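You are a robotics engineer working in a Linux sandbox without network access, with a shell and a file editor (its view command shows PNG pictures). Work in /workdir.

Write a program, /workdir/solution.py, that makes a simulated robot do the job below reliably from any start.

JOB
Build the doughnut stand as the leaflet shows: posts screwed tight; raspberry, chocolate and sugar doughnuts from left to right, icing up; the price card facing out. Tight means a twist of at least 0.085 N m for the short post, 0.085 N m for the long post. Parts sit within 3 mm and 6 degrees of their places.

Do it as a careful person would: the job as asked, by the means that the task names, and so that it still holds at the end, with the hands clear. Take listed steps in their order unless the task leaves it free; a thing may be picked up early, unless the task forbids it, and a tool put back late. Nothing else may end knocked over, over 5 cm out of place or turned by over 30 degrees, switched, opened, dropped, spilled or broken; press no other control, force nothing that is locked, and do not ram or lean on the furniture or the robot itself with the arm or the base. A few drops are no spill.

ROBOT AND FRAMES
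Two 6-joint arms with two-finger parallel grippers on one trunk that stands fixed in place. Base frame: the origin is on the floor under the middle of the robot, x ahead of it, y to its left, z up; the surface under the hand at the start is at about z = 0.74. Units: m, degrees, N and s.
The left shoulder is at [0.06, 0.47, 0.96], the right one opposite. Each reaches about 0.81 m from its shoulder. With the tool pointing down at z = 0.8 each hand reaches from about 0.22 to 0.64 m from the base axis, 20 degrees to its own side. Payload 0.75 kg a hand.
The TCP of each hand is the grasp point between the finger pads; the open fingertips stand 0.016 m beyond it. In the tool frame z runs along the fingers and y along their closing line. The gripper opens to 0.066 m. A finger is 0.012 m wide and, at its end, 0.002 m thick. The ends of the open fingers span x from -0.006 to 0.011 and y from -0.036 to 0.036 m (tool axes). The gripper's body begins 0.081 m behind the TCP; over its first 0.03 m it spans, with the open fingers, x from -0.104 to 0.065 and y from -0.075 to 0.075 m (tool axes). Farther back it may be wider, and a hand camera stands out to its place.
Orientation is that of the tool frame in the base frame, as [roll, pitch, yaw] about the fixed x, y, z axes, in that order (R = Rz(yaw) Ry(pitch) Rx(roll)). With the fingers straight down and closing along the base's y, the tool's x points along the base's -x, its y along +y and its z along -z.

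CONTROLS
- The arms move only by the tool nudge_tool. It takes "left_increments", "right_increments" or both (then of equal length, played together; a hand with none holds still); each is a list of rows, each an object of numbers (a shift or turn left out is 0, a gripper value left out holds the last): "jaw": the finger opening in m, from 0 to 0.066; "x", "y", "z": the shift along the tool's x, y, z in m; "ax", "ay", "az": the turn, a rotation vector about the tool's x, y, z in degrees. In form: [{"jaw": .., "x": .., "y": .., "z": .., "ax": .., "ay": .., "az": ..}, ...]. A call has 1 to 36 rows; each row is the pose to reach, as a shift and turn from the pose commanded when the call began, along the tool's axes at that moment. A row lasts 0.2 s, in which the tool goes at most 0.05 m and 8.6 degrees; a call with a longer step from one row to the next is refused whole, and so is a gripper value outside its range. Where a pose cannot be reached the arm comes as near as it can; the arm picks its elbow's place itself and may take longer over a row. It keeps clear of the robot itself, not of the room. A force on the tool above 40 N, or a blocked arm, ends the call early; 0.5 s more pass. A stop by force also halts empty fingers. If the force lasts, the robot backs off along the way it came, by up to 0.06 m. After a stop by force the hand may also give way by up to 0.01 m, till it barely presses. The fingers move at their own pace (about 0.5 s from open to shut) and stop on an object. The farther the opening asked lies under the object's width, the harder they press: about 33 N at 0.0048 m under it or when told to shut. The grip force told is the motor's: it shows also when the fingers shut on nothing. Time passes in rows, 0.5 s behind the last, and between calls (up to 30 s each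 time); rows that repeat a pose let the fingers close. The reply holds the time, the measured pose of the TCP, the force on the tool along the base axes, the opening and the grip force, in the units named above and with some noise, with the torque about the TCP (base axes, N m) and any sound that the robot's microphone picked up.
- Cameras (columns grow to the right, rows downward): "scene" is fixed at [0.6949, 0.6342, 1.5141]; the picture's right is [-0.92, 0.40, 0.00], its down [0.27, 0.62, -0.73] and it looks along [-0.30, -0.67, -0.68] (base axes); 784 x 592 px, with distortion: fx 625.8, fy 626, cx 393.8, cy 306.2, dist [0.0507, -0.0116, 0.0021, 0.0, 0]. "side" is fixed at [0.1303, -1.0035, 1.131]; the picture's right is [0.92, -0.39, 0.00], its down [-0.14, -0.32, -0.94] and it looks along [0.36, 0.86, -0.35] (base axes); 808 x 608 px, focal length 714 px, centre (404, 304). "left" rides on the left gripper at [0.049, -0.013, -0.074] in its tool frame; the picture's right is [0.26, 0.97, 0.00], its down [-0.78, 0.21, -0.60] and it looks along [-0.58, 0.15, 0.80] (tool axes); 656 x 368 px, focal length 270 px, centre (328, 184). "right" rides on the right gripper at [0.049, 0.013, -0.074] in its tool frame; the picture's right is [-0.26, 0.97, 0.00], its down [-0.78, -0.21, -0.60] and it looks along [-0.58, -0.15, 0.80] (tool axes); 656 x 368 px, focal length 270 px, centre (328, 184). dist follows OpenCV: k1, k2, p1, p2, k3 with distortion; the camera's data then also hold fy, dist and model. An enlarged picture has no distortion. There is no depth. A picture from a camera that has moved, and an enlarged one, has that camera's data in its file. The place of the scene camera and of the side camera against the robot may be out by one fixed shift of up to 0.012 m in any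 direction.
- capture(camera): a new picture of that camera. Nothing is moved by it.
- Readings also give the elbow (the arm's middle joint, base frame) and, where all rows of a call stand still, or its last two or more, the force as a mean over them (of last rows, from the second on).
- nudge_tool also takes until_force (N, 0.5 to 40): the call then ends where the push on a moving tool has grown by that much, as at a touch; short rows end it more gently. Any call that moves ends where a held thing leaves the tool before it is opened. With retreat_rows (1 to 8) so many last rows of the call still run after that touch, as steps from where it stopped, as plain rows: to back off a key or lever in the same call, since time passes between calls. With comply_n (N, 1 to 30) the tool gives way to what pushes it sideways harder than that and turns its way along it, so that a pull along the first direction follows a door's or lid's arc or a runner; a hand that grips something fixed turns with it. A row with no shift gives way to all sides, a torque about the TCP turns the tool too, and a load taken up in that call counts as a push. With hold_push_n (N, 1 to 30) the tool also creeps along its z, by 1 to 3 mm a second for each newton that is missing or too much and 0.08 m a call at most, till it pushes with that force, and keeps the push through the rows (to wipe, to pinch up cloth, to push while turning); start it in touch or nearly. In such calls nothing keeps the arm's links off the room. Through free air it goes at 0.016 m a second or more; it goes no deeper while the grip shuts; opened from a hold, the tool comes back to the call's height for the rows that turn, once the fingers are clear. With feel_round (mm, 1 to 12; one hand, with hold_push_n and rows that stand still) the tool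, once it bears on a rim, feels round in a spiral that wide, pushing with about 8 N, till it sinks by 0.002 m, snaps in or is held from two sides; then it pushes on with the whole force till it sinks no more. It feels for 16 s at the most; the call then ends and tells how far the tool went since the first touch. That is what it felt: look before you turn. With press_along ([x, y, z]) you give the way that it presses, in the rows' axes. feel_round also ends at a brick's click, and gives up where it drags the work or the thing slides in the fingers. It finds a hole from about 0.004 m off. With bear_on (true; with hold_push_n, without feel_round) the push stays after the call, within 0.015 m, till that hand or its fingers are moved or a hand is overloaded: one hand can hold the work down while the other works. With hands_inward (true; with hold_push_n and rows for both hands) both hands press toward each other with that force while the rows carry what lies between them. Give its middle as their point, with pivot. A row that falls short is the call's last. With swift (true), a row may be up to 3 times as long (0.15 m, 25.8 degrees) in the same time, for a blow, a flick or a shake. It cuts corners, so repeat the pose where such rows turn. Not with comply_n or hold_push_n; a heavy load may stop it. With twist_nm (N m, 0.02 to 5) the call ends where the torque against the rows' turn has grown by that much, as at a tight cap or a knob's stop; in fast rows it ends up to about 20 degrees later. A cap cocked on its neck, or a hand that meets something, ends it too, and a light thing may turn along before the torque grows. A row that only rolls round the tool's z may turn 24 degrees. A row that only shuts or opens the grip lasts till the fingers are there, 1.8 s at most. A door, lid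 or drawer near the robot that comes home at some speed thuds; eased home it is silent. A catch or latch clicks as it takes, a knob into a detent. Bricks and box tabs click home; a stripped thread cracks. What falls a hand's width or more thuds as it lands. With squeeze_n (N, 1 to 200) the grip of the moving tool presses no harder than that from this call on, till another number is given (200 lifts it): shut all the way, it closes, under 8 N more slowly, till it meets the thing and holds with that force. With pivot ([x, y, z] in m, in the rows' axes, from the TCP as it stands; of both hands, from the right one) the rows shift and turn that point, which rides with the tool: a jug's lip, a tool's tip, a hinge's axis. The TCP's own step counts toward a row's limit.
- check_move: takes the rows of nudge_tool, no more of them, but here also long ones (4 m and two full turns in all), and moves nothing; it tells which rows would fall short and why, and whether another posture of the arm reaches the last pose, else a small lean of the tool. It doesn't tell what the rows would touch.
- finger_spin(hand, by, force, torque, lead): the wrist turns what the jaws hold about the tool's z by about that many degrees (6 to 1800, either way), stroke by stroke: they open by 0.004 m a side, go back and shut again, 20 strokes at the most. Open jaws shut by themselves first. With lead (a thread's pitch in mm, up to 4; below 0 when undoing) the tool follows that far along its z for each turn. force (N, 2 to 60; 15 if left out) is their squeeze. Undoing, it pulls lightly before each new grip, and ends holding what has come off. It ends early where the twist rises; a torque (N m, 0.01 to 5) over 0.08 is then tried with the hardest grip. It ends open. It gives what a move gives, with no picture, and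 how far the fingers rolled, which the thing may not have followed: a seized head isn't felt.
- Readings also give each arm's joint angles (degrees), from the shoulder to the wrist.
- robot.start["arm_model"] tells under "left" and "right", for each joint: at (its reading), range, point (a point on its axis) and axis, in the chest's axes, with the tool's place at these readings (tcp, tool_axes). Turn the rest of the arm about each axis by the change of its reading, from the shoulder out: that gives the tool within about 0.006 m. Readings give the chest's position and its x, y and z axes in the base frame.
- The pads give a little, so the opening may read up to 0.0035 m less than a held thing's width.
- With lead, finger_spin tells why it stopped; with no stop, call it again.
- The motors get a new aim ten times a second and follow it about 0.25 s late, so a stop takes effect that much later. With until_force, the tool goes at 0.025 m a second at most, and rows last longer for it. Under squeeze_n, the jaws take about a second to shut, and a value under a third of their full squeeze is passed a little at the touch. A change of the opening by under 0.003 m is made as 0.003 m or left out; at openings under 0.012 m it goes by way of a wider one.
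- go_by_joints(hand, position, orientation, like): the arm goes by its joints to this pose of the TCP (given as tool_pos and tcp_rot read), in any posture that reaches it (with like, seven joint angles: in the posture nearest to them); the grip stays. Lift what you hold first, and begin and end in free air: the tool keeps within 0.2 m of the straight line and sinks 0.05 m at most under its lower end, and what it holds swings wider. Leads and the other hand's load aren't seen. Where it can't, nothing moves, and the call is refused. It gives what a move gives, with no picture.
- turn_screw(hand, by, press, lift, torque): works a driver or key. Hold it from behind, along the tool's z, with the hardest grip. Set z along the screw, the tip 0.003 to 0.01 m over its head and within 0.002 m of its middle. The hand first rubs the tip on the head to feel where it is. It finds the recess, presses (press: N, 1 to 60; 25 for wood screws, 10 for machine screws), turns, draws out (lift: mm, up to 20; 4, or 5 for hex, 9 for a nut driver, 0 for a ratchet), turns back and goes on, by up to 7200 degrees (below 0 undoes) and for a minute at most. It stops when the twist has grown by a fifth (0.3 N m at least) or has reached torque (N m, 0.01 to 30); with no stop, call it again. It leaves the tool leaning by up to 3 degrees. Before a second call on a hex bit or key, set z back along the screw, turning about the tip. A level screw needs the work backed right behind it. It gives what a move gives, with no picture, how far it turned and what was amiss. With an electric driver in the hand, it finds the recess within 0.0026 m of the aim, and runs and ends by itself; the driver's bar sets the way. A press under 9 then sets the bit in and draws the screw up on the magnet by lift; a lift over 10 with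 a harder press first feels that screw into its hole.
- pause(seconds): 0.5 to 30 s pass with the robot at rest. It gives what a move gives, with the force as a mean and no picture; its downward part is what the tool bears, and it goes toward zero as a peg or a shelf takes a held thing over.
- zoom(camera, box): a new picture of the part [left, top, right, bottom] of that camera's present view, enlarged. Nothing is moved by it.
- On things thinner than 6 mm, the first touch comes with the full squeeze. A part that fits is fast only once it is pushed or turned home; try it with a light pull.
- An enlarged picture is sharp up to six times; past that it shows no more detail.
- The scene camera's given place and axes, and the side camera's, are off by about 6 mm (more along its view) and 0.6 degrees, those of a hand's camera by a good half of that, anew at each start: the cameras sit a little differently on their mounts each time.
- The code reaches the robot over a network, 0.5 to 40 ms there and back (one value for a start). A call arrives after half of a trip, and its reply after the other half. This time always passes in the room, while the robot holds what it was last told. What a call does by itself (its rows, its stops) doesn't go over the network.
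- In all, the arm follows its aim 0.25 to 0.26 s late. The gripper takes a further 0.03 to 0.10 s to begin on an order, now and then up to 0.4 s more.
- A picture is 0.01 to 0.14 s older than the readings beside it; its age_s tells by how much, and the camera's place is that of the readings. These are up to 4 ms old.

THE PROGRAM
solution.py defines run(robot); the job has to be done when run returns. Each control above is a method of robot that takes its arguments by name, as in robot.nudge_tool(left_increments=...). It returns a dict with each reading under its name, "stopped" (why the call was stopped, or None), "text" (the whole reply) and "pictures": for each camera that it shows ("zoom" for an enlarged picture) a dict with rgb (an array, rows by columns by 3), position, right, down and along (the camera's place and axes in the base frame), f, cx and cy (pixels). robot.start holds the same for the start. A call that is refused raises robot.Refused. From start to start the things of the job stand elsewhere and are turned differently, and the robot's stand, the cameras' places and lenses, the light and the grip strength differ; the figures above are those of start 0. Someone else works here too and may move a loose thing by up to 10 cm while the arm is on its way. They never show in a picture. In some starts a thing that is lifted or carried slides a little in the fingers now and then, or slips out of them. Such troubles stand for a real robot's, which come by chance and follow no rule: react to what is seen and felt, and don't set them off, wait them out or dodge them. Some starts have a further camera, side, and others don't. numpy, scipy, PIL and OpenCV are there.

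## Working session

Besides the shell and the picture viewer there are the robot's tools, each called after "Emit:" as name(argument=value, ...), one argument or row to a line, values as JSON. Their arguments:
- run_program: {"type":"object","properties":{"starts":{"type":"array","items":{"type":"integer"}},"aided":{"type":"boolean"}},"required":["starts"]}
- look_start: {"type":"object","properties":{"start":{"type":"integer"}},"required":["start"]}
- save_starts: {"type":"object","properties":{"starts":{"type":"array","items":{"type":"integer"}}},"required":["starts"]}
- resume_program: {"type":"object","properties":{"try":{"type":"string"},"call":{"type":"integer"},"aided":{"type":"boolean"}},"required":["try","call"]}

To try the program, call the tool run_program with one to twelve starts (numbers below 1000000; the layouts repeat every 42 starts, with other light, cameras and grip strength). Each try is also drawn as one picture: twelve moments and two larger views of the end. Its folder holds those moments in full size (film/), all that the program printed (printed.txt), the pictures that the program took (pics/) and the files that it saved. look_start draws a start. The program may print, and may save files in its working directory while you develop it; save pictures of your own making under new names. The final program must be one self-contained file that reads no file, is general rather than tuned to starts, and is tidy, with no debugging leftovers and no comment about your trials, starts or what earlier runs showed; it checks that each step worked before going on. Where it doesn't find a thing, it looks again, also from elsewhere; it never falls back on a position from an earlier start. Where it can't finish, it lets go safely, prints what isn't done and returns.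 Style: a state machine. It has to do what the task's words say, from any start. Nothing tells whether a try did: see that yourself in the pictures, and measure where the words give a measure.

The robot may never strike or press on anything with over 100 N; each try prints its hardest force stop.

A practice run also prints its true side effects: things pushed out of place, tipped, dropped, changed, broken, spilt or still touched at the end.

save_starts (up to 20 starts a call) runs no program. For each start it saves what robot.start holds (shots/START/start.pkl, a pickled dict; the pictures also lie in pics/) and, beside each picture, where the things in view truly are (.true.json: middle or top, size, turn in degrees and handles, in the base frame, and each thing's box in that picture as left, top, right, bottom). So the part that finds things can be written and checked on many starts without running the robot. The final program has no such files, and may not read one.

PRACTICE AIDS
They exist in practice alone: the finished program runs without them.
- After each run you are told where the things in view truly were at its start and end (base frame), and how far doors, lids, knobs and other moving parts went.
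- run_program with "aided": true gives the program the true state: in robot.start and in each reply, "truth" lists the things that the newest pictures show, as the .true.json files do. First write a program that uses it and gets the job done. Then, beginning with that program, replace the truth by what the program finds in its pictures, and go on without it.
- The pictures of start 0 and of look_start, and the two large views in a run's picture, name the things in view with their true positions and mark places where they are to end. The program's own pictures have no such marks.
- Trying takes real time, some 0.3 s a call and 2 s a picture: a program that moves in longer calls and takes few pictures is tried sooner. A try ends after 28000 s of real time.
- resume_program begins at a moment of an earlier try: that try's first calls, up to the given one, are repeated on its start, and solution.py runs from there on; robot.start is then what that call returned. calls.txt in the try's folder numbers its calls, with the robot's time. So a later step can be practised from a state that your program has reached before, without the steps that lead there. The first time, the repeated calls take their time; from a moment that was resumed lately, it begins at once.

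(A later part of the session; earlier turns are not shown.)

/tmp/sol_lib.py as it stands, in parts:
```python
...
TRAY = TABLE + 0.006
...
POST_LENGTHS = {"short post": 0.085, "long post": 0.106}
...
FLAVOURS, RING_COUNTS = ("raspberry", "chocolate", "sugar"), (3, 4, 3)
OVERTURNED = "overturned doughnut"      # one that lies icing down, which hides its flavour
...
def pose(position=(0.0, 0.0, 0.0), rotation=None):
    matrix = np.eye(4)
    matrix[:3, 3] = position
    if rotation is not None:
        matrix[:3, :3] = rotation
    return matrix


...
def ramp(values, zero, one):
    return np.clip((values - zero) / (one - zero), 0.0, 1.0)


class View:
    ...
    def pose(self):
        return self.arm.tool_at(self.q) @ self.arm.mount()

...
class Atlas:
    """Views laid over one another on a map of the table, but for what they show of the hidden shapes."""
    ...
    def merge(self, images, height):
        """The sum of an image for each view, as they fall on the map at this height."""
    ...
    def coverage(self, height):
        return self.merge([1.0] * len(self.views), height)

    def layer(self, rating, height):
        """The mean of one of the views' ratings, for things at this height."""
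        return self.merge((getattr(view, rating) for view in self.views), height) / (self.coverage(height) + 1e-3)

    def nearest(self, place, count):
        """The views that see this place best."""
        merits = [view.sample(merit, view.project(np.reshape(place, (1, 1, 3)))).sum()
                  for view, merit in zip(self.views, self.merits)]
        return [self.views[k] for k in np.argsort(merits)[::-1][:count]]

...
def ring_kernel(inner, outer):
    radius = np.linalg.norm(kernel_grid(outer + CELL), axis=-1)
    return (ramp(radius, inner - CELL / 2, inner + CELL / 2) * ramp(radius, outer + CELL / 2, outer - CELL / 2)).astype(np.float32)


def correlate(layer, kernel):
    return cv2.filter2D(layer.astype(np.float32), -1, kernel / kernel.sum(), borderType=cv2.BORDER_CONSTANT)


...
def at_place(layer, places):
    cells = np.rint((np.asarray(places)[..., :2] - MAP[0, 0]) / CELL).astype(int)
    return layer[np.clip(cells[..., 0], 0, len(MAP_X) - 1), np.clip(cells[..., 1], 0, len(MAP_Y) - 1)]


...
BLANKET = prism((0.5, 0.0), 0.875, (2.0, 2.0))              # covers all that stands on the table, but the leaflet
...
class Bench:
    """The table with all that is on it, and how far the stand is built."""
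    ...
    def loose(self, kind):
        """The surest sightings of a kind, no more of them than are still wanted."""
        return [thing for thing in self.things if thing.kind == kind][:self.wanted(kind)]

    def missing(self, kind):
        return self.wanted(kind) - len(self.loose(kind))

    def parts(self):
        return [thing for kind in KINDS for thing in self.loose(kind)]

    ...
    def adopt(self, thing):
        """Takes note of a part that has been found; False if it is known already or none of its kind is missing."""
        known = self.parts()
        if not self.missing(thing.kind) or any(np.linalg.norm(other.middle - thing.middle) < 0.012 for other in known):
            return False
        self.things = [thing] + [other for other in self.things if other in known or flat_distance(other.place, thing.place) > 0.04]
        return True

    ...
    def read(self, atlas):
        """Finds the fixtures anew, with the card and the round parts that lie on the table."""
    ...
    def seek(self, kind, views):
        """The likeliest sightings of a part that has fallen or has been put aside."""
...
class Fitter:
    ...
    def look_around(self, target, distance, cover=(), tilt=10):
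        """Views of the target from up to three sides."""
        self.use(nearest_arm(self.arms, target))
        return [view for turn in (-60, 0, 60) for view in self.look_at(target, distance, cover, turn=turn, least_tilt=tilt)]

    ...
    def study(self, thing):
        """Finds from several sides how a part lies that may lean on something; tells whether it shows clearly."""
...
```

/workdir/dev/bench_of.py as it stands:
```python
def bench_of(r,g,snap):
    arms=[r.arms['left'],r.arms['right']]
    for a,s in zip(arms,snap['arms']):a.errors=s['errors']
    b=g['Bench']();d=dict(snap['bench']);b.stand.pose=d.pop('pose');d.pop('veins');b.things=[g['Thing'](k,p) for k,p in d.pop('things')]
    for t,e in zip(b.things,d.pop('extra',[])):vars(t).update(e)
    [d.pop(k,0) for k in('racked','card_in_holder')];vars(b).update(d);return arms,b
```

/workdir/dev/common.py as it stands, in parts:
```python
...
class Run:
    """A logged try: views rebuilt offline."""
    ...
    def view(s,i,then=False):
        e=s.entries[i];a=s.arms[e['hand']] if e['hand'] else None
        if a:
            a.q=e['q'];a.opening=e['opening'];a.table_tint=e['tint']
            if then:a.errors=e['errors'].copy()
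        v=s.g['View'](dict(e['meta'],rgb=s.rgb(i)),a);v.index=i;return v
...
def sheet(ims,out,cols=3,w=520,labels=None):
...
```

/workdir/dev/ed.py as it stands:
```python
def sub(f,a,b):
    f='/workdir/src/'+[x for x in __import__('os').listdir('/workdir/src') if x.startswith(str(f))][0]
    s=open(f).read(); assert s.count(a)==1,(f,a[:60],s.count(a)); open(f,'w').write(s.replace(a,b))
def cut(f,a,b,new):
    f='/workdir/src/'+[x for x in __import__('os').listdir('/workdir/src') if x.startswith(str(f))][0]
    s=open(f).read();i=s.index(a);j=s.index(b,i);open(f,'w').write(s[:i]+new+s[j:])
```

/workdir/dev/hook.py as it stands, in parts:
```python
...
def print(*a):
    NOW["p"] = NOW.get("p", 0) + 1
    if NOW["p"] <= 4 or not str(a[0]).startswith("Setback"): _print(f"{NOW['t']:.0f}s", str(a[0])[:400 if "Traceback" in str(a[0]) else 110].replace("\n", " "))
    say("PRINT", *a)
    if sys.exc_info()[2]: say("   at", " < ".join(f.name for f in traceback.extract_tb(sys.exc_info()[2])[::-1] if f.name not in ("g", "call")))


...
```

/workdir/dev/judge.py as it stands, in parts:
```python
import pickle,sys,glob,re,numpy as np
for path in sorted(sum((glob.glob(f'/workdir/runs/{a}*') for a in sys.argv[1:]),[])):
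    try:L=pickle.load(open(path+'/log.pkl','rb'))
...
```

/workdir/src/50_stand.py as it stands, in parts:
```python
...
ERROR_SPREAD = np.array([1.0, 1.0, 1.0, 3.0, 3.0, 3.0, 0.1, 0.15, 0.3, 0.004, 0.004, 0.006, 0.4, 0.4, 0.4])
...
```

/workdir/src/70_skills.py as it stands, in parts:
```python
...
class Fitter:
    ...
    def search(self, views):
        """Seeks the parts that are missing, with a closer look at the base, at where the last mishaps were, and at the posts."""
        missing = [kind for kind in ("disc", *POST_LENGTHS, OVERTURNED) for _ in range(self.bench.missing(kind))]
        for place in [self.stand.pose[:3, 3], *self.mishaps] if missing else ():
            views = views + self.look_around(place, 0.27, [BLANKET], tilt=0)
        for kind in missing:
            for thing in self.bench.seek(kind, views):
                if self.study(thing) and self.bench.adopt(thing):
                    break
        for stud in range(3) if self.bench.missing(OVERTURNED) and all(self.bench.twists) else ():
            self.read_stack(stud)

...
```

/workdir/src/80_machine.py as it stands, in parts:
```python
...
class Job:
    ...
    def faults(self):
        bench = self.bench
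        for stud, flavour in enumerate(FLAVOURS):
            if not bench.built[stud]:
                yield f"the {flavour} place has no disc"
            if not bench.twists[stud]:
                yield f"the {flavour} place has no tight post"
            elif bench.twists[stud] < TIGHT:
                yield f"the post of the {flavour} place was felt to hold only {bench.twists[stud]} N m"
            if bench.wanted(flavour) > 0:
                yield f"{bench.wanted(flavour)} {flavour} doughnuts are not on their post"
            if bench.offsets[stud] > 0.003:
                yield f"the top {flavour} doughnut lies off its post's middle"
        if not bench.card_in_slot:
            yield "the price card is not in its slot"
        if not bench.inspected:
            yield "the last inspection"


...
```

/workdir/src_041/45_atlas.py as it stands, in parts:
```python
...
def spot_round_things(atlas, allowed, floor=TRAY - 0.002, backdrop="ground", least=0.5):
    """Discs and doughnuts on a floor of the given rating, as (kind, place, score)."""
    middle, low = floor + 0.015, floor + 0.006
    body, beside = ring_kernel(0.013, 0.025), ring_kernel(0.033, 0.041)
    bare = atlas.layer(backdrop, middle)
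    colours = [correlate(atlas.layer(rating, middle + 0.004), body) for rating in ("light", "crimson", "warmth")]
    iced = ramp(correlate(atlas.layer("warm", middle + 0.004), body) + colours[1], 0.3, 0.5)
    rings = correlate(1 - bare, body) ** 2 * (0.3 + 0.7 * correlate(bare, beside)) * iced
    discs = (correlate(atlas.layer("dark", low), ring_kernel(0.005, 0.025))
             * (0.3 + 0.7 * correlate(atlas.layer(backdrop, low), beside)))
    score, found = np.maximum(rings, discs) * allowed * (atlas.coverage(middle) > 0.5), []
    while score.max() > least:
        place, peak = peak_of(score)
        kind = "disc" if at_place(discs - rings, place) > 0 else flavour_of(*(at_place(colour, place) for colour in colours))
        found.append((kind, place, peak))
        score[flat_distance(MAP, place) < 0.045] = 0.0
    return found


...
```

```bash
cd /workdir/dev && cat t52.py && cat > t92.py <<'EOF'
from t52 import *
np.set_printoptions(precision=2)
ims=[];labs=[]
for name in sys.argv[1:]:
    r=Run(name,globals())
    n=[e for e in r.notes if e['what']=='bench' and e['views']][0]
    views=[r.view(i) for i in n['views']];atlas=Atlas(views)
    truth={}
    for c in r.calls[:120]:
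        for t in c['truth'] or []:
            if 'mini' in t['name']:truth[tuple(np.round(t['centre'],2))]=t
    floor=TRAY-0.002;middle=floor+0.015
    body, beside = ring_kernel(0.013, 0.025), ring_kernel(0.033, 0.041)
    bare=atlas.layer('ground',middle)
    L={k:correlate(atlas.layer(k,middle+0.004),body) for k in('light','crimson','warmth','warm','white')}
    L['shape']=correlate(1 - bare, body) ** 2 * (0.3 + 0.7 * correlate(bare, beside));L['beside']=correlate(bare,beside)
    print(name,[round(float(r.arms[h].table_tint[2])) for h in('left','right')])
    for t in sorted(truth.values(),key=lambda t:t['name']):
        if 'sugar' in t['name']:print('  ',t['name'],t['centre'],{k:round(float(at_place(v,t['centre'])),2) for k,v in L.items()})
    t=[t for t in truth.values() if 'sugar' in t['name']][0]
    v=atlas.nearest(np.array(t['centre']),1)[0];ims.append(v.rgb);labs.append(name)
sheet(ims,'a.png',2,600,labs)
EOF
python3 t92.py 045_start42 045_start56 045_start60 045_start102 045_start64 045_start90
```

```text
from common import *
from bench_of import *
lib(globals())
def why(arm,tools,opening,obstacles):
    J=[arm.joints_for(t) for t in tools]
    if any(q is None for q in J):return 'reach'+''.join('x' if q is None else '.' for q in J)
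    sp=np.minimum(J-JOINT_LOW-(0,0,6,0,0,0),JOINT_HIGH-J);P=hand_points(opening)
    c=[[clearance(apply(t,P),[o]) for o in obstacles] for t in tools];c=np.array(c);i=np.unravel_index(c.argmin(),c.shape)
    return f"spare {sp.min():.0f}(j{sp.min(0).argmin()}) room {c.min()*1e3:.0f} (t{i[0]} o{i[1]})"
def snap(r,call):return [n for n in r.notes if n['what']=='snap' and n['call']<=call][-1]
if __name__=='__main__':
    r=Run('036_start27',globals());arms,b=bench_of(r,globals(),snap(r,259));t=b.loose('disc')[0];print(t.place,b.leaflet[:3,3],b.rack[:3,3])
    ob=b.obstacles(but=[t],under=t.place)
    for tilt in(38,45,50,55,60):
        for az in(-50,-40,-30,-20,-10,0,10):
            g=t.grip_pose(tool_rotation(az,tilt));print(tilt,az,why(arms[0],[g@pose((0,0,-k)) for k in(0,.02,APPROACH)]+[shifted(g,.04*UP)],.066,ob),end=' | ')
        print()
    r=Run('036_start24',globals());s=snap(r,860);arms,b=bench_of(r,globals(),s);held=s['held'];print(to_twist(held))
    for x in(0,-.085,.085):
        tg=b.stand.pose@pose(SLOT+(x,0,0));tool=tg@inverse(held);print(x,why(arms[0],[tool,shifted(tool,.02*UP),shifted(tool,.05*UP),shifted(tool,.033*UP),tool@pose((0,0,-.04))],.015,b.obstacles(under=tg[:3,3])),arms[0].backward(tool))
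    r=Run('036_start17',globals());r2=Run('036_start29',globals())
    sheet([r.rgb(48),r.rgb(49),r2.rgb(166),r2.rgb(167),r2.rgb(168)],'a.png',3,520)
045_start42 [114, 223]
   mini sugar doughnut [0.401, -0.503, 0.756] {'light': 1.02, 'crimson': 0.0, 'warmth': -0.11, 'warm': 0.05, 'white': 0.63, 'shape': 0.47, 'beside': 0.67}
   mini sugar doughnut [0.57, -0.515, 0.756] {'light': 1.01, 'crimson': 0.0, 'warmth': -0.14, 'warm': 0.05, 'white': 0.56, 'shape': 0.37, 'beside': 0.64}
   mini sugar doughnut [0.491, -0.424, 0.756] {'light': 1.09, 'crimson': 0.0, 'warmth': -0.05, 'warm': 0.14, 'white': 0.66, 'shape': 0.58, 'beside': 0.71}
045_start56 [146, 160]
   mini sugar doughnut [0.479, -0.342, 0.756] {'light': 1.45, 'crimson': 0.0, 'warmth': 0.08, 'warm': 0.22, 'white': 0.72, 'shape': 0.9, 'beside': 0.92}
   mini sugar doughnut [0.667, -0.405, 0.755] {'light': 1.39, 'crimson': 0.0, 'warmth': 0.08, 'warm': 0.27, 'white': 0.64, 'shape': 0.89, 'beside': 0.94}
   mini sugar doughnut [0.57, -0.264, 0.756] {'light': 1.38, 'crimson': 0.0, 'warmth': 0.15, 'warm': 0.57, 'white': 0.39, 'shape': 0.86, 'beside': 0.87}
045_start60 [147, 107]
   mini sugar doughnut [0.373, -0.35, 0.756] {'light': 1.45, 'crimson': -0.0, 'warmth': 0.14, 'warm': 0.55, 'white': 0.62, 'shape': 0.94, 'beside': 0.92}
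   mini sugar doughnut [0.601, -0.321, 0.756] {'light': 1.46, 'crimson': 0.0, 'warmth': 0.19, 'warm': 0.72, 'white': 0.39, 'shape': 0.93, 'beside': 0.91}
   mini sugar doughnut [0.477, -0.245, 0.756] {'light': 1.47, 'crimson': 0.0, 'warmth': 0.2, 'warm': 0.77, 'white': 0.31, 'shape': 0.93, 'beside': 0.9}
045_start102 [126, 128]
   mini sugar doughnut [0.373, -0.35, 0.756] {'light': 1.66, 'crimson': 0.0, 'warmth': 0.22, 'warm': 0.78, 'white': 0.29, 'shape': 0.93, 'beside': 0.91}
   mini sugar doughnut [0.601, -0.321, 0.756] {'light': 1.53, 'crimson': -0.0, 'warmth': 0.25, 'warm': 0.86, 'white': 0.18, 'shape': 0.93, 'beside': 0.9}
   mini sugar doughnut [0.477, -0.245, 0.756] {'light': 1.53, 'crimson': 0.0, 'warmth': 0.25, 'warm': 0.9, 'white': 0.14, 'shape': 0.92, 'beside': 0.89}
045_start64 [167, 126]
   mini sugar doughnut [0.437, -0.377, 0.756] {'light': 1.41, 'crimson': 0.0, 'warmth': 0.19, 'warm': 0.82, 'white': 0.16, 'shape': 0.84, 'beside': 0.86}
   mini sugar doughnut [0.648, -0.367, 0.755] {'light': 1.21, 'crimson': 0.0, 'warmth': 0.2, 'warm': 0.78, 'white': 0.06, 'shape': 0.73, 'beside': 0.84}
   mini sugar doughnut [0.501, -0.275, 0.756] {'light': 1.35, 'crimson': 0.0, 'warmth': 0.15, 'warm': 0.75, 'white': 0.17, 'shape': 0.81, 'beside': 0.81}
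045_start90 [114, 105]
   mini sugar doughnut [0.413, -0.384, 0.756] {'light': 1.62, 'crimson': 0.0, 'warmth': 0.22, 'warm': 0.88, 'white': 0.17, 'shape': 0.92, 'beside': 0.89}
   mini sugar doughnut [0.628, -0.397, 0.755] {'light': 1.48, 'crimson': 0.0, 'warmth': 0.25, 'warm': 0.88, 'white': 0.09, 'shape': 0.91, 'beside': 0.9}
   mini sugar doughnut [0.512, -0.263, 0.756] {'light': 1.45, 'crimson': -0.0, 'warmth': 0.19, 'warm': 0.81, 'white': 0.14, 'shape': 0.85, 'beside': 0.82}
```

View /workdir/out/a.png

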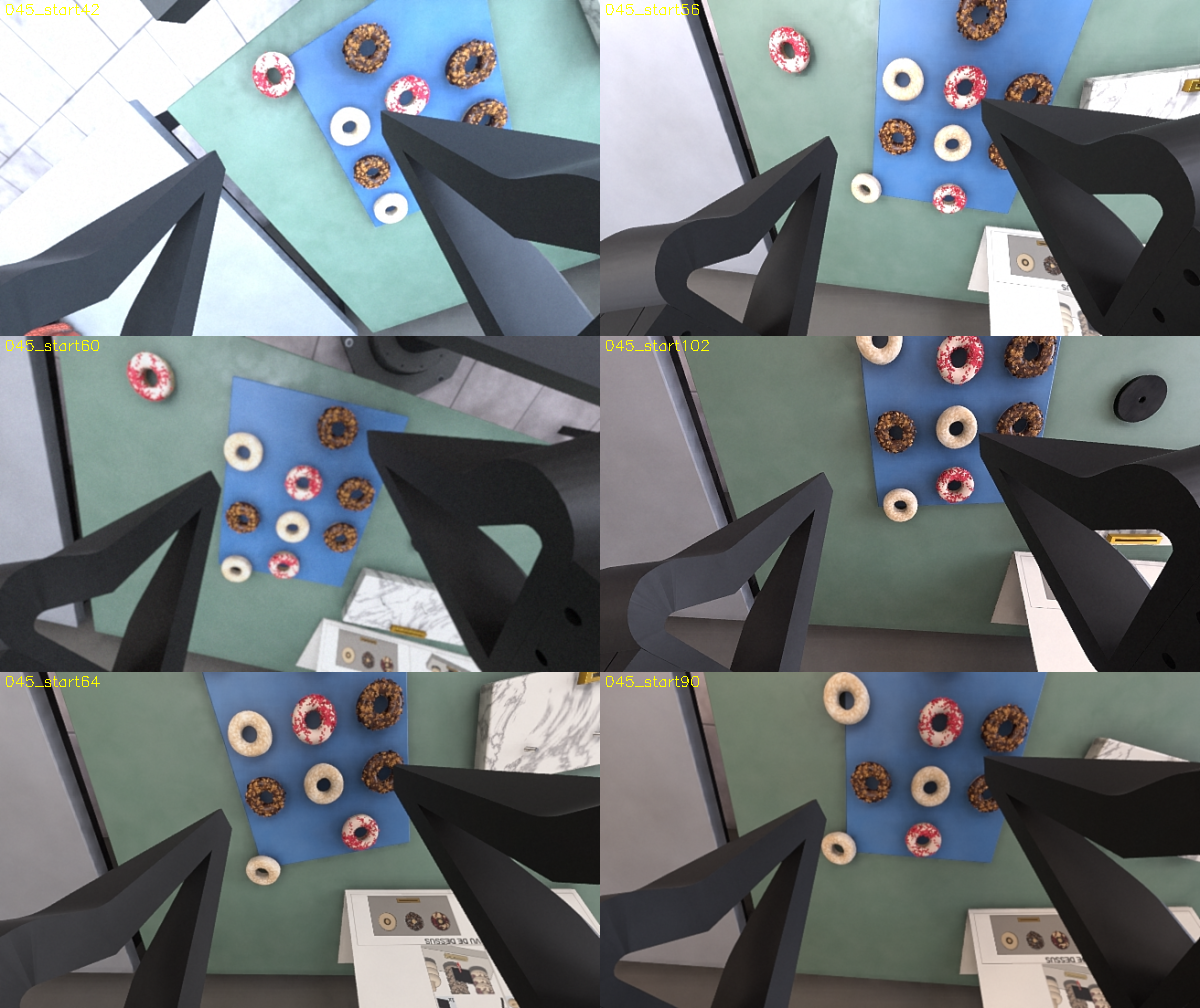

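```bash
cd /workdir/dev && cat > t93.py <<'EOF'
from t52 import *
ims=[];labs=[]
for name in sys.argv[1:]:
    r=Run(name,globals())
    n=[e for e in r.notes if e['what']=='bench' and e['views']][0]
    views=[r.view(i) for i in n['views']];atlas=Atlas(views)
    h=TRAY+0.013
    rgb=np.dstack([atlas.merge((v.rgb[...,k].astype(np.float32) for v in views),h)/(atlas.coverage(h)+1e-3) for k in range(3)]).astype(np.uint8)
    for im in(rgb,atlas.layer('ground',h),atlas.layer('white',h)):ims.append(im[::-1,::-1][30:190,150:400]);labs.append(name)
    print([ (v.index,v.arm.hand[0],int(np.median(v.smooth[...,1][v.table*v.open>0.5]) if (v.table*v.open>0.5).any() else 0)) for v in views])
    print({h:(a.errors/ERROR_SPREAD).round(1) for h,a in r.arms.items()})
sheet(ims,'a.png',3,500,labs)
EOF
python3 t93.py 045_start42 045_start56; grep "calibrated" ../runs/045_start42/trace.txt; cat ../src/50_stand.py ../src/55_calib.py
```

```text
[(0, 'l', 145), (1, 'l', 132), (2, 'l', 152), (3, 'l', 149), (4, 'l', 136), (5, 'l', 128), (6, 'l', 126), (7, 'l', 130), (8, 'l', 133), (9, 'l', 116), (10, 'l', 118), (11, 'l', 106), (12, 'l', 118), (13, 'l', 139), (14, 'l', 116), (15, 'l', 119), (16, 'l', 113), (17, 'r', 216), (18, 'r', 218), (19, 'r', 195), (20, 'r', 191), (21, 'r', 195), (22, 'r', 213), (23, 'r', 208), (24, 'r', 227), (25, 'r', 211), (26, 'r', 221), (27, 'r', 207), (28, 'r', 197), (29, 'r', 207), (30, 'r', 220), (31, 'r', 217), (32, 'r', 212), (33, 'r', 201)]
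{'left': array([-0.5, -0.1,  0.5, -0.3, -0.2, -0.8,  0.1, -0.1,  0.1,  0.4,  0.8,  0.5,  0.4, -0.3, -0.2]), 'right': array([ 0.3,  0.6, -0.6,  0.4, -0.6,  0.8, -0. , -0.5,  0.5,  0.2, -1.1,  0.6,  1.9,  0.1,  0.2])}
[(0, 'l', 173), (1, 'l', 150), (2, 'l', 160), (3, 'l', 126), (4, 'l', 156), (5, 'l', 162), (6, 'l', 160), (7, 'l', 130), (8, 'l', 116), (9, 'l', 128), (10, 'l', 140), (11, 'l', 131), (12, 'l', 133), (13, 'l', 118), (14, 'l', 157), (15, 'l', 135), (16, 'l', 145), (17, 'r', 171), (18, 'r', 161), (19, 'r', 172), (20, 'r', 162), (21, 'r', 184), (22, 'r', 172), (23, 'r', 152), (24, 'r', 146), (25, 'r', 127), (26, 'r', 140), (27, 'r', 128), (28, 'r', 131), (29, 'r', 125), (30, 'r', 169), (31, 'r', 160), (32, 'r', 139), (33, 'r', 164)]
{'left': array([ 0.6,  0.3, -0.8, -0.4, -0.4, -0.2,  0.1,  0.5,  0.6, -0.9,  0.7,  0.3,  0.4, -0.5, -0.3]), 'right': array([ 1.3,  0.6,  0.1, -1.5, -0.2,  1.5, -0.3, -1. ,  0.3, -0.8,  0.1, -1.1, -0.5, -0.1,  0.3])}
65s c38 v16 calibrated 8 [ 0.  -0.2  0.6 -0.3 -0.2 -0.9  0.2 -0.1 -0.1  0.3  0.9  0.4  0.5 -0.2 -0.2]
142s c76 v33 calibrated 15 [ 0.3  0.6 -0.6  0.4 -0.6  0.8 -0.  -0.5  0.5  0.2 -1.1  0.6  1.9  0.1  0.2]
# ---------------------------------------------------------------- the marble base, and calibration on it
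EDGE_ROUNDING = 0.0006
SLAB_SHAPE = block(np.r_[-SLAB[:2] / 2, -SLAB[2]] + EDGE_ROUNDING, np.r_[SLAB[:2] / 2, 0.0] - EDGE_ROUNDING)
VEIN_CELL = 0.0005
VEIN_GRID = np.stack(np.meshgrid(np.arange(-0.145, 0.145, VEIN_CELL), np.arange(-0.075, 0.075, VEIN_CELL), [0.0],
                                 indexing="ij"), -1)[:, :, 0]


def rate_slab(view):
    return view.white, view.ground


def around_slab(view):
    """The pixels in which nothing but the marble and the ground shows."""
    patch = np.ones((7, 7), np.uint8)
    return view.open * cv2.erode(cv2.morphologyEx((view.plain > 0.5).astype(np.uint8), cv2.MORPH_CLOSE, patch), patch)


def fit_slab(view, guess, spread, reaches):
    """The slab's pose and its support, by its outline; this shows even where a glare hides the veins."""
    return fit_shape([view], SLAB_SHAPE, guess, spread, rate_slab, reaches, count=200, unhidden=around_slab)


def vein_image(view, camera):
    """The marble's top as seen from above: its veins, and where it is in plain sight."""
    pixels = view.project(VEIN_GRID, camera)
    grey = np.log(view.sample(view.rgb.mean(2, dtype=np.float32), pixels) + 20.0)
    clear = (view.sample(view.white, pixels) > 0.5).astype(np.uint8)
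    clear = cv2.morphologyEx(clear, cv2.MORPH_CLOSE, np.ones((5, 5), np.uint8)) > 0
    clear &= (view.sample(view.open, pixels) > 0.99) & np.all(np.abs(VEIN_GRID[..., :2]) < SLAB[:2] / 2 - 0.003, axis=-1)
    for stud in STUDS:
        slant = (stud - camera[:3, 3])[:2] * STUD_HEIGHT / max(camera[2, 3] - STUD_HEIGHT, 0.02)
        clear &= flat_distance(VEIN_GRID, stud[:2] + slant / 2) > np.linalg.norm(slant) / 2 + 0.005
    weight = clear.astype(np.float32)
    level = cv2.GaussianBlur(grey * weight, (0, 0), 8) / (cv2.GaussianBlur(weight, (0, 0), 8) + 1e-4)
    return (cv2.GaussianBlur(grey, (0, 0), 1) - level) * weight, weight


def match_veins(view, camera, veins, reach):
    """Points of the marble and their pixels, by matching patches of its veins."""
    image, weight = (np.pad(layer, reach) for layer in vein_image(view, camera))
    half, points, seen = 16, [], []
    for i in range(half + 20, veins.shape[0] - half - 20, half):
        for j in range(half + 20, veins.shape[1] - half - 20, half):
            patch = veins[i - half:i + half + 1, j - half:j + half + 1]
            window = np.s_[i - half:i + half + 1 + 2 * reach, j - half:j + half + 1 + 2 * reach]
            if np.isnan(patch).any() or patch.std() < 0.02 or weight[window].sum() < 0.95 * patch.size:
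                continue
            match = cv2.matchTemplate(image[window], patch, cv2.TM_CCOEFF_NORMED)
            a, b = np.unravel_index(match.argmax(), match.shape)
            if match[a, b] < 0.75 or not (0 < a < 2 * reach and 0 < b < 2 * reach):
                continue
            near = match[a - 1:a + 2, b - 1:b + 2]
            mixed = (near[2, 2] + near[0, 0] - near[0, 2] - near[2, 0]) / 4
            curve = [[near[0, 1] - 2 * near[1, 1] + near[2, 1], mixed], [mixed, near[1, 0] - 2 * near[1, 1] + near[1, 2]]]
            if np.linalg.eigvalsh(curve)[1] > -0.004:
                continue
            fine = np.linalg.solve(curve, [(near[0, 1] - near[2, 1]) / 2, (near[1, 0] - near[1, 2]) / 2])
            points.append(VEIN_GRID[i, j])
            seen.append(VEIN_GRID[i, j] + np.r_[np.array([a, b]) - reach + np.clip(fine, -1, 1), 0.0] * VEIN_CELL)
    return np.array(points), view.project(np.reshape(seen, (-1, 3)), camera)


def fit_veins(view, guess, veins, spread, reaches):
    """The slab's pose that makes its veins fit the view, and the number of patches that agree."""
    spread, state, camera, agreeing = np.asarray(spread, float), np.zeros(6), view.pose, 0
    for reach in reaches:
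        points, pixels = match_veins(view, inverse(guess @ from_twist(state * spread)) @ camera, veins, reach)
        if len(points) < 6:
            return guess, 0

        def residuals(x, noise):
            placed = apply(guess @ from_twist(x * spread), points)
            scaled = (view.project(placed, camera) - pixels).ravel() / noise
            return np.r_[np.sign(scaled) * np.sqrt(np.log1p(scaled ** 2)), x]

        fine = 0.3 * view.focal / 270
        for noise in (0.5 * reach * fine, fine):
            fit = least_squares(residuals, state, args=(noise,), method="lm", max_nfev=150)
            state = fit.x
        agreeing = int(np.sum(np.abs(fit.fun[:-6]).reshape(-1, 2).max(1) < 1.5))
    return guess @ from_twist(state * spread), agreeing


def fingertip_edges(views):
    """Points along the two fingertips, and the pixels and normals of their edges in the views."""
    sample = views[0]
    brightest = np.max([view.smooth.mean(2) for view in views], axis=0)
    mount = sample.arm.mount()
    points, hits, normals = [], [], []
    for side in (-1, 1):
        tips = np.array([[x, side * WIDE_OPEN / 2, FINGERTIP[2]] for x in np.linspace(0.001, 0.006, 5)])
        pixels = sample.project(tips, mount)
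        along = (pixels[-1] - pixels[0]) / np.linalg.norm(pixels[-1] - pixels[0])
        normal = np.array([along[1], -along[0]]) * side
        steps = np.arange(-30, 30.1, 0.5)
        profile = sample.sample(brightest, pixels[:, None] + steps[None, :, None] * normal).mean(0)
        rise = np.gradient(profile)
        top = int(np.clip(rise.argmax(), 3, len(steps) - 4))
        edge = np.average(steps[top - 3:top + 4], weights=np.maximum(rise[top - 3:top + 4], 1e-6))
        points.append(tips[2])
        hits.append(pixels[2] + edge * normal)
        normals.append(normal)
    return np.array(points), np.array(hits), np.array(normals)


ERROR_SPREAD = np.array([1.0, 1.0, 1.0, 3.0, 3.0, 3.0, 0.1, 0.15, 0.3, 0.004, 0.004, 0.006, 0.4, 0.4, 0.4])
SIGHTING_NOISE = np.array([0.00025, 0.00025, 0.0005, 0.12, 0.12, 0.06])


def calibrate(arms, sightings, guess, tips):
    """Fits the arms' errors and the slab's pose to the sightings (arm, joints, camera's pose on the slab)."""
    def unpack(x):
        errors = {arm: x[15 * k:15 * k + 15] * ERROR_SPREAD for k, arm in enumerate(arms)}
        return errors, guess @ pose((0.05 * x[-3], 0.05 * x[-2], 0.0), rot_z(10.0 * x[-1]))

    def residuals(x):
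        errors, slab = unpack(x)
        parts = [x]
        for arm, q, camera in sightings:
            miss = to_twist(inverse(slab) @ arm.tool_at(q, errors[arm]) @ arm.mount(errors[arm]) @ inverse(camera))
            scaled = miss / SIGHTING_NOISE
            parts.append(scaled / (1 + scaled @ scaled / 40) ** 0.25)
        for view, (points, hits, normals) in tips:
            placed = view.project(points, view.arm.mount(errors[view.arm]))
            parts.append(np.sum((placed - hits) * normals, axis=1) / 0.7)
        return np.concatenate(parts)

    start = np.r_[np.concatenate([arm.errors / ERROR_SPREAD for arm in arms]), np.zeros(3)]
    errors, slab = unpack(least_squares(residuals, start, method="lm", max_nfev=40 * len(start)).x)
    for arm in arms:
        arm.errors = errors[arm]
    return slab


def calibration_poses(arm, stand, obstacles, count):
    """Views of the slab that tell most about the arm's errors, in a short order."""
    random, points, choices = np.random.default_rng(0), hand_points(WIDE_OPEN), []
    bearing, corners = heading(stand[:3, 3] - arm.shoulder), apply(stand, SLAB_SHAPE)
    for _ in range(6000):
        rotation = (tool_rotation(bearing + random.uniform(-70, 70), random.uniform(-15, 50))
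                    @ rot_z(random.uniform(-160, 160)))
        tool = tool_seeing(arm, stand[:3, 3], random.uniform(0.21, 0.36), rotation, random.uniform(70, 130))
        camera = tool @ arm.mount()
        q = arm.joints_for(tool)
        if q is None or q[4] < 20 or q[2] < 30:
            continue
        sight = camera[:3, 3] - stand[:3, 3]
        local = apply(inverse(camera), corners)
        if (lean(sight / np.linalg.norm(sight)) < 50 and np.min(local[:, 1] / local[:, 2]) > -0.80
                and clearance(apply(tool, points), obstacles) > 0.03):
            choices.append(q)
        if len(choices) == 200:
            break
    slopes = []
    for q in choices:
        back = inverse(arm.tool_at(q) @ arm.mount()) @ stand
        moves = [inverse(stand) @ arm.tool_at(q, errors) @ arm.mount(errors) @ back
                 for errors in arm.errors + 0.1 * np.diag(ERROR_SPREAD)]
        own = np.array([to_twist(move) for move in moves]).T / 0.1
        slopes.append(np.hstack([own, np.diag((0.01, 0.01, 0, 0, 0, 2.0))[:, [0, 1, 5]]]) / SIGHTING_NOISE[:, None])
    known, chosen = np.eye(18), []
    while len(chosen) < min(count, len(choices)):
        gains = [np.linalg.slogdet(known + slope.T @ slope)[1] * (k not in chosen) for k, slope in enumerate(slopes)]
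        chosen.append(int(np.argmax(gains)))
        known += slopes[chosen[-1]].T @ slopes[chosen[-1]]
    left, order = [choices[k] for k in chosen], [arm.q]
    while left:
        order.append(left.pop(int(np.argmin([np.abs(q - order[-1]).max() for q in left]))))
    return order[1:]


class Stand:
    """The marble base: where it is, how its veins look to each hand, and the sightings that calibrate the arms."""

    def __init__(self):
        self.pose, self.veins, self.sightings, self.tips = None, {}, [], {}

    def place(self, local):
        return apply(self.pose, local)

    def locate(self, view, guess):
        """The slab's pose as this view shows it, or None."""
        spread = (0.03, 0.03, 0.001, 0.2, 0.2, 8.0) if view.arm in self.tips else (0.03, 0.03, 0.02, 5.0, 5.0, 8.0)
        for attempt in range(2):
            start = spot_slab(Atlas([view]))[0] if attempt else guess
            if start is None:
                return None
            found, support = fit_slab(view, start, spread, (0.035, 0.015, 0.006, 0.003, 0.002))
            if view.arm in self.tips and support > 0.4 and (fine := self.sharpen(view, found, (8, 3))) is not found:
                return fine
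            if support > 0.75 and abs(wrap(heading(found[:, 0]) - heading(guess[:, 0]))) < 30:
                return found
        return None

    def sharpen(self, view, rough, reaches):
        """The slab's pose by its veins, if enough of them show; else the rough one."""
        found, agreeing = fit_veins(view, rough, self.veins[view.arm.hand], (0.01, 0.01, 0.01, 3.0, 3.0, 3.0), reaches)
        return found if agreeing >= 25 else rough

    def track(self, view):
        """The slab's pose as it shows from here, which takes out what is left of the arm's errors; None if unseen."""
        found, agreeing = fit_veins(view, self.pose, self.veins[view.arm.hand], (0.004, 0.004, 0.001, 0.01, 0.01, 0.4), (16, 4))
        if agreeing >= 8:
            return found
        found, support = fit_slab(view, self.pose, (0.002, 0.002, 0.0005, 0.05, 0.05, 0.2), (0.007, 0.003, 0.0015))
        return found if support > 0.8 else None

    def learn_veins(self, views, slabs):
        """Merges the views into one picture of the veins; returns the slab's pose in each, now placed by that."""
        for _ in range(2):
            images = [vein_image(view, inverse(slab) @ view.pose) for view, slab in zip(views, slabs)]
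            weight = sum(weight for _, weight in images)
            veins = sum(image for image, _ in images) / np.maximum(weight, 1)
            self.veins[views[0].arm.hand] = np.where(weight > 0, veins, np.nan).astype(np.float32)
            slabs = [self.sharpen(view, slab, (5,)) for view, slab in zip(views, slabs)]
        return slabs

    def calibrate_on(self, views, guess):
        """Fits the arms and the slab's pose anew, with these views of it that one more hand has taken."""
        seen = [(view, slab) for view in views if (slab := self.locate(view, guess)) is not None]
        if len(seen) < 0.6 * len(views):
            raise Setback("the base does not show where it was expected")
        views, slabs = zip(*seen)
        self.tips[views[0].arm] = (views[0], fingertip_edges(views))
        self.sightings += [(view.arm, view.q, inverse(slab) @ view.pose) for view, slab in zip(views, self.learn_veins(views, slabs))]
        self.pose = calibrate(list(self.tips), self.sightings, guess, self.tips.values())
```

View /workdir/out/a.png

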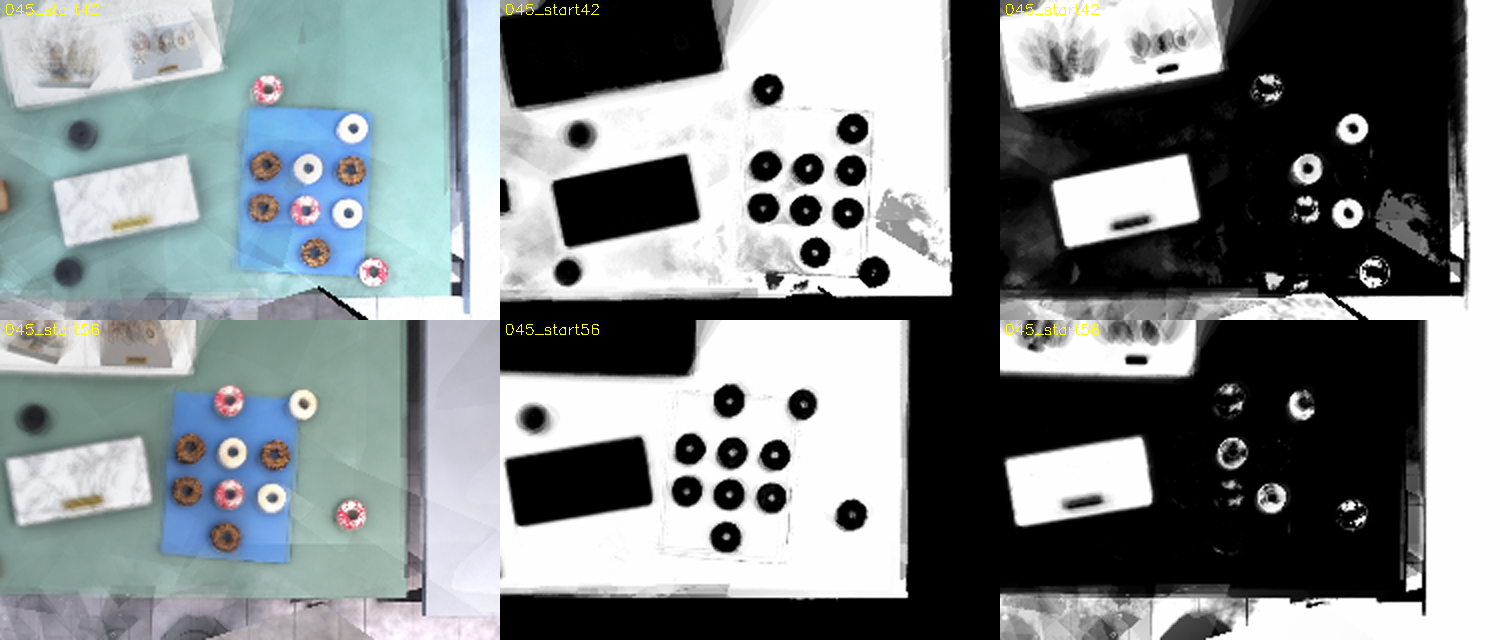

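```bash
cd /workdir/dev && cat ed.py && cat > e.py <<'EOF'
from ed import *
sub(45,'''    iced = ramp(correlate(atlas.layer("warm", middle + 0.004), body) + colours[1], 0.3, 0.5)
    rings = correlate(1 - bare, body) ** 2 * (0.3 + 0.7 * correlate(bare, beside)) * iced
''','''    warm, white = (correlate(atlas.layer(rating, middle + 0.004), body) for rating in ("warm", "white"))
    apart = correlate(bare, beside)
    iced = ramp(warm + colours[1] + white * ramp(apart, 0.6, 0.75), 0.3, 0.5)     # overexposed sugar shows white
    rings = correlate(1 - bare, body) ** 2 * (0.3 + 0.7 * apart) * iced
''')
cut(70,'        missing = [kind for kind in ("disc", *POST_LENGTHS, OVERTURNED) for _','        for stud in range(3) if self.bench.missing(OVERTURNED)','''        bench = self.bench
        kinds = [kind for kind in ("disc", *POST_LENGTHS, OVERTURNED) if bench.missing(kind)]
        for place in [self.stand.pose[:3, 3], *self.mishaps] if kinds else ():
            views = views + self.look_around(place, 0.27, [BLANKET], tilt=0)
        for kind in kinds:
            for _ in range(bench.missing(kind)):
                if not any(self.study(thing) and bench.adopt(thing) for thing in bench.seek(kind, views)):
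                    break
''')
sub(70,'if self.bench.missing(OVERTURNED) and all(self.bench.twists) else','if bench.missing(OVERTURNED) and all(bench.twists) else')
EOF
python3 e.py && cat > t94.py <<'EOF'
from t52 import *
import glob
np.set_printoptions(precision=1)
for path in sorted(sum((glob.glob(f'/workdir/runs/{a}*') for a in sys.argv[1:]),[])):
    try:r=Run(path,globals())
    except Exception as e:continue
    ns=[e for e in r.notes if e['what']=='bench' and e['views']]
    if not ns:continue
    n=ns[0];views=[r.view(i) for i in n['views']];atlas=Atlas(views)
    cn=[e['n'] for e in r.log[:r.log.index(r.entries[n['views'][-1]])] if e['kind']=='call'][-1] if False else None
    k=0;truth={}
    for e in r.log:
        if e is n:break
        if e['kind']=='call':
            for t in e['truth'] or []:
                if 'mini' in t['name'] or 'disc' in t['name']:truth[t['name'],tuple(np.round(t['centre'],2))]=t
    b=Bench();b.stand.pose=n['pose'];b.read(atlas)
    out=[];worst=0
    for t in b.things:
        if t.is_round:
            d,x=min(((np.linalg.norm(t.place[:2]-x['centre'][:2]),x) for x in truth.values()),key=lambda p:p[0],default=(9,None))
            if d>0.015 or t.kind not in x['name']:out.append((t.kind,t.place[:2].round(3),round(d,3),t in b.parts()))
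            else:worst=max(worst,d)
    print(path.split('/')[-1],{k[:4]:len(b.loose(k)) for k in('disc',*FLAVOURS)},'worst %.1f'%(worst*1e3),out)
EOF
python3 t94.py 045 041 037 036
```

```text
def sub(f,a,b):
    f='/workdir/src/'+[x for x in __import__('os').listdir('/workdir/src') if x.startswith(str(f))][0]
    s=open(f).read(); assert s.count(a)==1,(f,a[:60],s.count(a)); open(f,'w').write(s.replace(a,b))
def cut(f,a,b,new):
    f='/workdir/src/'+[x for x in __import__('os').listdir('/workdir/src') if x.startswith(str(f))][0]
    s=open(f).read();i=s.index(a);j=s.index(b,i);open(f,'w').write(s[:i]+new+s[j:])
036_start14 {'disc': 3, 'rasp': 3, 'choc': 4, 'suga': 3} worst 6.4 []
036_start17 {'disc': 3, 'rasp': 3, 'choc': 4, 'suga': 3} worst 11.7 []
036_start24 {'disc': 3, 'rasp': 3, 'choc': 4, 'suga': 3} worst 8.5 []
036_start25 {'disc': 3, 'rasp': 3, 'choc': 4, 'suga': 3} worst 9.5 []
036_start27 {'disc': 3, 'rasp': 3, 'choc': 4, 'suga': 3} worst 7.0 []
036_start29 {'disc': 3, 'rasp': 3, 'choc': 4, 'suga': 3} worst 10.2 []
037_start1 {'disc': 3, 'rasp': 3, 'choc': 4, 'suga': 3} worst 7.8 []
037_start12 {'disc': 3, 'rasp': 3, 'choc': 4, 'suga': 3} worst 5.0 []
037_start13 {'disc': 3, 'rasp': 3, 'choc': 4, 'suga': 3} worst 7.1 []
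037_start18 {'disc': 3, 'rasp': 3, 'choc': 4, 'suga': 3} worst 5.1 []
037_start19 {'disc': 3, 'rasp': 3, 'choc': 4, 'suga': 3} worst 6.7 []
037_start2 {'disc': 3, 'rasp': 3, 'choc': 4, 'suga': 3} worst 4.2 []
037_start23 {'disc': 3, 'rasp': 3, 'choc': 4, 'suga': 3} worst 9.9 []
037_start27 {'disc': 3, 'rasp': 3, 'choc': 4, 'suga': 3} worst 7.0 []
041_start50 {'disc': 3, 'rasp': 3, 'choc': 4, 'suga': 3} worst 9.4 []
041_start51 {'disc': 3, 'rasp': 3, 'choc': 4, 'suga': 3} worst 12.0 []
041_start52 {'disc': 3, 'rasp': 3, 'choc': 4, 'suga': 3} worst 7.0 []
041_start63 {'disc': 3, 'rasp': 3, 'choc': 4, 'suga': 3} worst 7.3 []
045_start102 {'disc': 3, 'rasp': 3, 'choc': 4, 'suga': 3} worst 4.1 []
045_start42 {'disc': 3, 'rasp': 2, 'choc': 4, 'suga': 3} worst 13.4 [('sugar', array([ 0.3, -0.5]), np.float64(0.01), True)]
045_start50 {'disc': 3, 'rasp': 3, 'choc': 4, 'suga': 3} worst 9.4 []
045_start56 {'disc': 3, 'rasp': 3, 'choc': 4, 'suga': 3} worst 6.4 []
045_start60 {'disc': 3, 'rasp': 3, 'choc': 4, 'suga': 3} worst 5.1 []
045_start64 {'disc': 3, 'rasp': 3, 'choc': 4, 'suga': 3} worst 11.0 []
045_start70 {'disc': 3, 'rasp': 3, 'choc': 4, 'suga': 3} worst 6.4 []
045_start90 {'disc': 3, 'rasp': 3, 'choc': 4, 'suga': 3} worst 8.1 []
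```

```bash
cd /workdir && F='veins\|   fit\|   held \|== call\|press\|picked\|find_base\|roll\|play\|hauled\|outlines'; grep -v "$F" runs/045_start42/trace.txt | cut -c1-170 | head -90
```

```text
0s c0 v-1 survey
28s c21 v8 calibrate
65s c38 v16 calibrated 8 [ 0.  -0.2  0.6 -0.3 -0.2 -0.9  0.2 -0.1 -0.1  0.3  0.9  0.4  0.5 -0.2 -0.2]
98s c58 v25 calibrate
142s c76 v33 calibrated 15 [ 0.3  0.6 -0.6  0.4 -0.6  0.8 -0.  -0.5  0.5  0.2 -1.1  0.6  1.9  0.1  0.2]
142s c76 v33 bench {'disc': 3, 'card': 1, 'raspberry': 3, 'chocolate': 4, 'sugar': 0, 'overturned doughnut': 0, 'short post': 0, 'long post': 0} base [435.7 -54.4] -78
167s c84 v36 posts ['long post', 'short post', 'short post'] [[], [], []]
182s c91 v39 study True raspberry [ 292.3 -549.3  756. ] lean 5 to -84 {'name': 'mini raspberry doughnut', 'centre': [0.283, -0.552, 0.754], 'size': [0.056, 0.053, 0.021]
194s c97 v42 study True raspberry [ 661.2 -338.4  750.5] lean 0 to 0 {'name': 'mini raspberry doughnut', 'centre': [0.653, -0.346, 0.75], 'size': [0.056, 0.053, 0.021], '
207s c103 v45 seek overturned doughnut [array([ 488. , -312. ,  778.5]), array([ 408. , -308. ,  778.5]), array([ 404. , -344. ,  790.5])]
220s c109 v48 study True chocolate [ 505.3 -333.3  758.8] lean 4 to 89 {'name': 'mini chocolate doughnut', 'centre': [0.497, -0.34, 0.756], 'size': [0.056, 0.053, 0.021],
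232s c115 v51 study True chocolate [ 421.4 -329.1  759.5] lean 7 to -0 {'name': 'mini chocolate doughnut', 'centre': [0.412, -0.334, 0.756], 'size': [0.056, 0.053, 0.021]
244s c121 v54 study True chocolate [ 421.1 -329.9  758.8] lean 5 to -56 {'name': 'mini chocolate doughnut', 'centre': [0.412, -0.334, 0.756], 'size': [0.056, 0.053, 0.021
244s c121 v54 seek overturned doughnut [array([ 488. , -312. ,  778.5]), array([ 408. , -308. ,  778.5]), array([ 404. , -344. ,  790.5])]
258s c127 v57 study True chocolate [ 505.  -333.4  759. ] lean 4 to 61 {'name': 'mini chocolate doughnut', 'centre': [0.497, -0.34, 0.756], 'size': [0.056, 0.053, 0.021],
270s c133 v60 study True chocolate [ 420.9 -328.9  760.1] lean 6 to 17 {'name': 'mini chocolate doughnut', 'centre': [0.412, -0.334, 0.756], 'size': [0.056, 0.053, 0.021]
282s c139 v63 study True chocolate [ 421.  -330.1  759.4] lean 7 to -51 {'name': 'mini chocolate doughnut', 'centre': [0.412, -0.334, 0.756], 'size': [0.056, 0.053, 0.021
282s c139 v63 seek overturned doughnut [array([ 488. , -312. ,  778.5]), array([ 408. , -308. ,  778.5]), array([ 404. , -344. ,  790.5])]
297s c145 v66 study True chocolate [ 505.1 -333.6  758.8] lean 4 to 54 {'name': 'mini chocolate doughnut', 'centre': [0.497, -0.34, 0.756], 'size': [0.056, 0.053, 0.021],
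309s c151 v69 study True chocolate [ 421.3 -329.1  760.1] lean 7 to 8 {'name': 'mini chocolate doughnut', 'centre': [0.412, -0.334, 0.756], 'size': [0.056, 0.053, 0.021],
321s c157 v72 study True chocolate [ 420.8 -329.8  759.6] lean 7 to -46 {'name': 'mini chocolate doughnut', 'centre': [0.412, -0.334, 0.756], 'size': [0.056, 0.053, 0.021
321s c157 v72 ferry
329s c159 v73 pick right disc [292.  64. 740.] tilt 10 az 50
339s c168 v76 set_down [ 288. -200.  740.]
349s c174 v76 drag right [-70.7  70.7   0. ] tilt 20
386s c207 v79    base [379.6  -1.5] -62
386s c207 v79 drag left [-17.3  10.    0. ] tilt 0
412s c221 v81    base [368.9   5.6] -58
412s c221 v81 pick left disc [316. 368. 740.] tilt 0 az -50
423s c230 v84 fit_disc 0
442s c249 v85 pick right disc [ 288.5 -200.8  740. ] tilt 10 az 50
458s c259 v88 fit_disc 1
486s c284 v91 ferry
500s c287 v92 pick left disc [572.  40. 740.] tilt 38 az -40
511s c296 v95 set_down [ 284. -152.  740.]
521s c302 v95 pick right disc [ 284.1 -152.7  740. ] tilt 0 az 50
540s c312 v98 fit_disc 2
555s c327 v99 pick left long post [426.2 333.5 746.5] tilt 0 az -20
576s c339 v103 stand_post 1
623s c386 v106 tighten 1
729s c457 v107 pick left short post [434.4 274.  746.5] tilt 0 az -30
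747s c468 v111 stand_post 0
768s c491 v113 tighten 0
874s c560 v114 pick left short post [442.6 214.6 746.5] tilt 20 az -30
890s c571 v118 stand_post 2
918s c600 v120 tighten 2
1043s c681 v121 pick right raspberry [ 661.2 -338.4  740. ] tilt 20 az 10
1052s c685 v123 PRINT Setback in DOUGHNUTS: a raspberry is not where it was
1052s c685 v123    at measure < pick < fetch < doughnuts < work
1057s c688 v123 survey
1113s c729 v142 bench {'disc': 0, 'card': 1, 'raspberry': 2, 'chocolate': 4, 'sugar': 1, 'overturned doughnut': 0, 'short post': 0, 'long post': 0} base [368.7   5.5] -58
1126s c735 v145 study True raspberry [ 292.4 -549.2  756.1] lean 5 to -85 {'name': 'mini raspberry doughnut', 'centre': [0.283, -0.552, 0.754], 'size': [0.056, 0.053, 0.0
1158s c749 v151 seek overturned doughnut []
1158s c749 v151 seek overturned doughnut []
1158s c749 v151 seek overturned doughnut []
1167s c751 v152    stack 0 0 None None true None
1170s c753 v153    stack 1 0 None None true None
1179s c756 v154    stack 2 0 None None true None
1179s c756 v154 pick right raspberry [ 676. -428.  740.] tilt 20 az -0
1198s c768 v157 thread_ring 0
1222s c782 v160    stack 0 1 raspberry [-1.7  0.8] true [-1.4  0.6]
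1240s c788 v161    retaken True left tilt 0 0.0479
1247s c794 v162    stack 0 1 raspberry [-0.1  1.1] true [-0.4  0.6]
1247s c794 v162 ferry
1259s c797 v163 pick right raspberry [ 292.3 -548.3  745.6] tilt 0 az -100
1274s c806 v166 set_down [284. -96. 740.]
1286s c812 v166 pick left raspberry [283.1 -96.6 740. ] tilt 10 az -60
1310s c825 v169 thread_ring 0
1328s c839 v171    stack 0 2 raspberry [0.6 1.9] true [-0.4  1.6]
1338s c844 v172    retaken True left tilt 0 0.0501
1346s c851 v173    stack 0 2 raspberry [ 0.6 -0.2] true [-0.4 -0.4]
1346s c851 v173 PRINT Setback in DOUGHNUTS: no raspberry is in sight
1346s c851 v173    at fetch < doughnuts < work
1351s c854 v173 survey
1403s c893 v192 bench {'disc': 0, 'card': 1, 'raspberry': 1, 'chocolate': 4, 'sugar': 0, 'overturned doughnut': 0, 'short post': 0, 'long post': 0} base [368.9   5.5] -58
1453s c914 v201 seek overturned doughnut [array([ 316. , -416. ,  790.5])]
1470s c921 v204 study True chocolate [ 330.6 -432.5  760. ] lean 5 to -91 {'name': 'mini chocolate doughnut', 'centre': [0.322, -0.436, 0.756], 'size': [0.056, 0.053, 0.0
1470s c921 v204 seek overturned doughnut [array([ 316. , -416. ,  790.5])]
1484s c927 v207 study True chocolate [ 330.7 -432.5  759.8] lean 4 to -95 {'name': 'mini chocolate doughnut', 'centre': [0.322, -0.436, 0.756], 'size': [0.056, 0.053, 0.0
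1484s c927 v207 seek overturned doughnut [array([ 316. , -416. ,  790.5])]
1499s c933 v210 study True chocolate [ 330.9 -432.5  759.7] lean 4 to -102 {'name': 'mini chocolate doughnut', 'centre': [0.322, -0.436, 0.756], 'size': [0.056, 0.053, 0.
1504s c935 v211    stack 0 2 raspberry [ 0.2 -0.5] true [-0.4 -0.4]
1507s c937 v212    stack 1 0 None None true None
1517s c940 v213    stack 2 0 None None true None
1517s c940 v213 ferry
1524s c942 v214 pick right raspberry [ 416. -412.  746.] tilt 0 az 40
1536s c952 v217 set_down [284. -96. 740.]
1546s c958 v217 pick left raspberry [285.  -94.5 740. ] tilt 10 az -50
1568s c968 v220 thread_ring 0
1586s c983 v222    stack 0 3 raspberry [-0.2  0.4] true [-0.4 -0.4]
```

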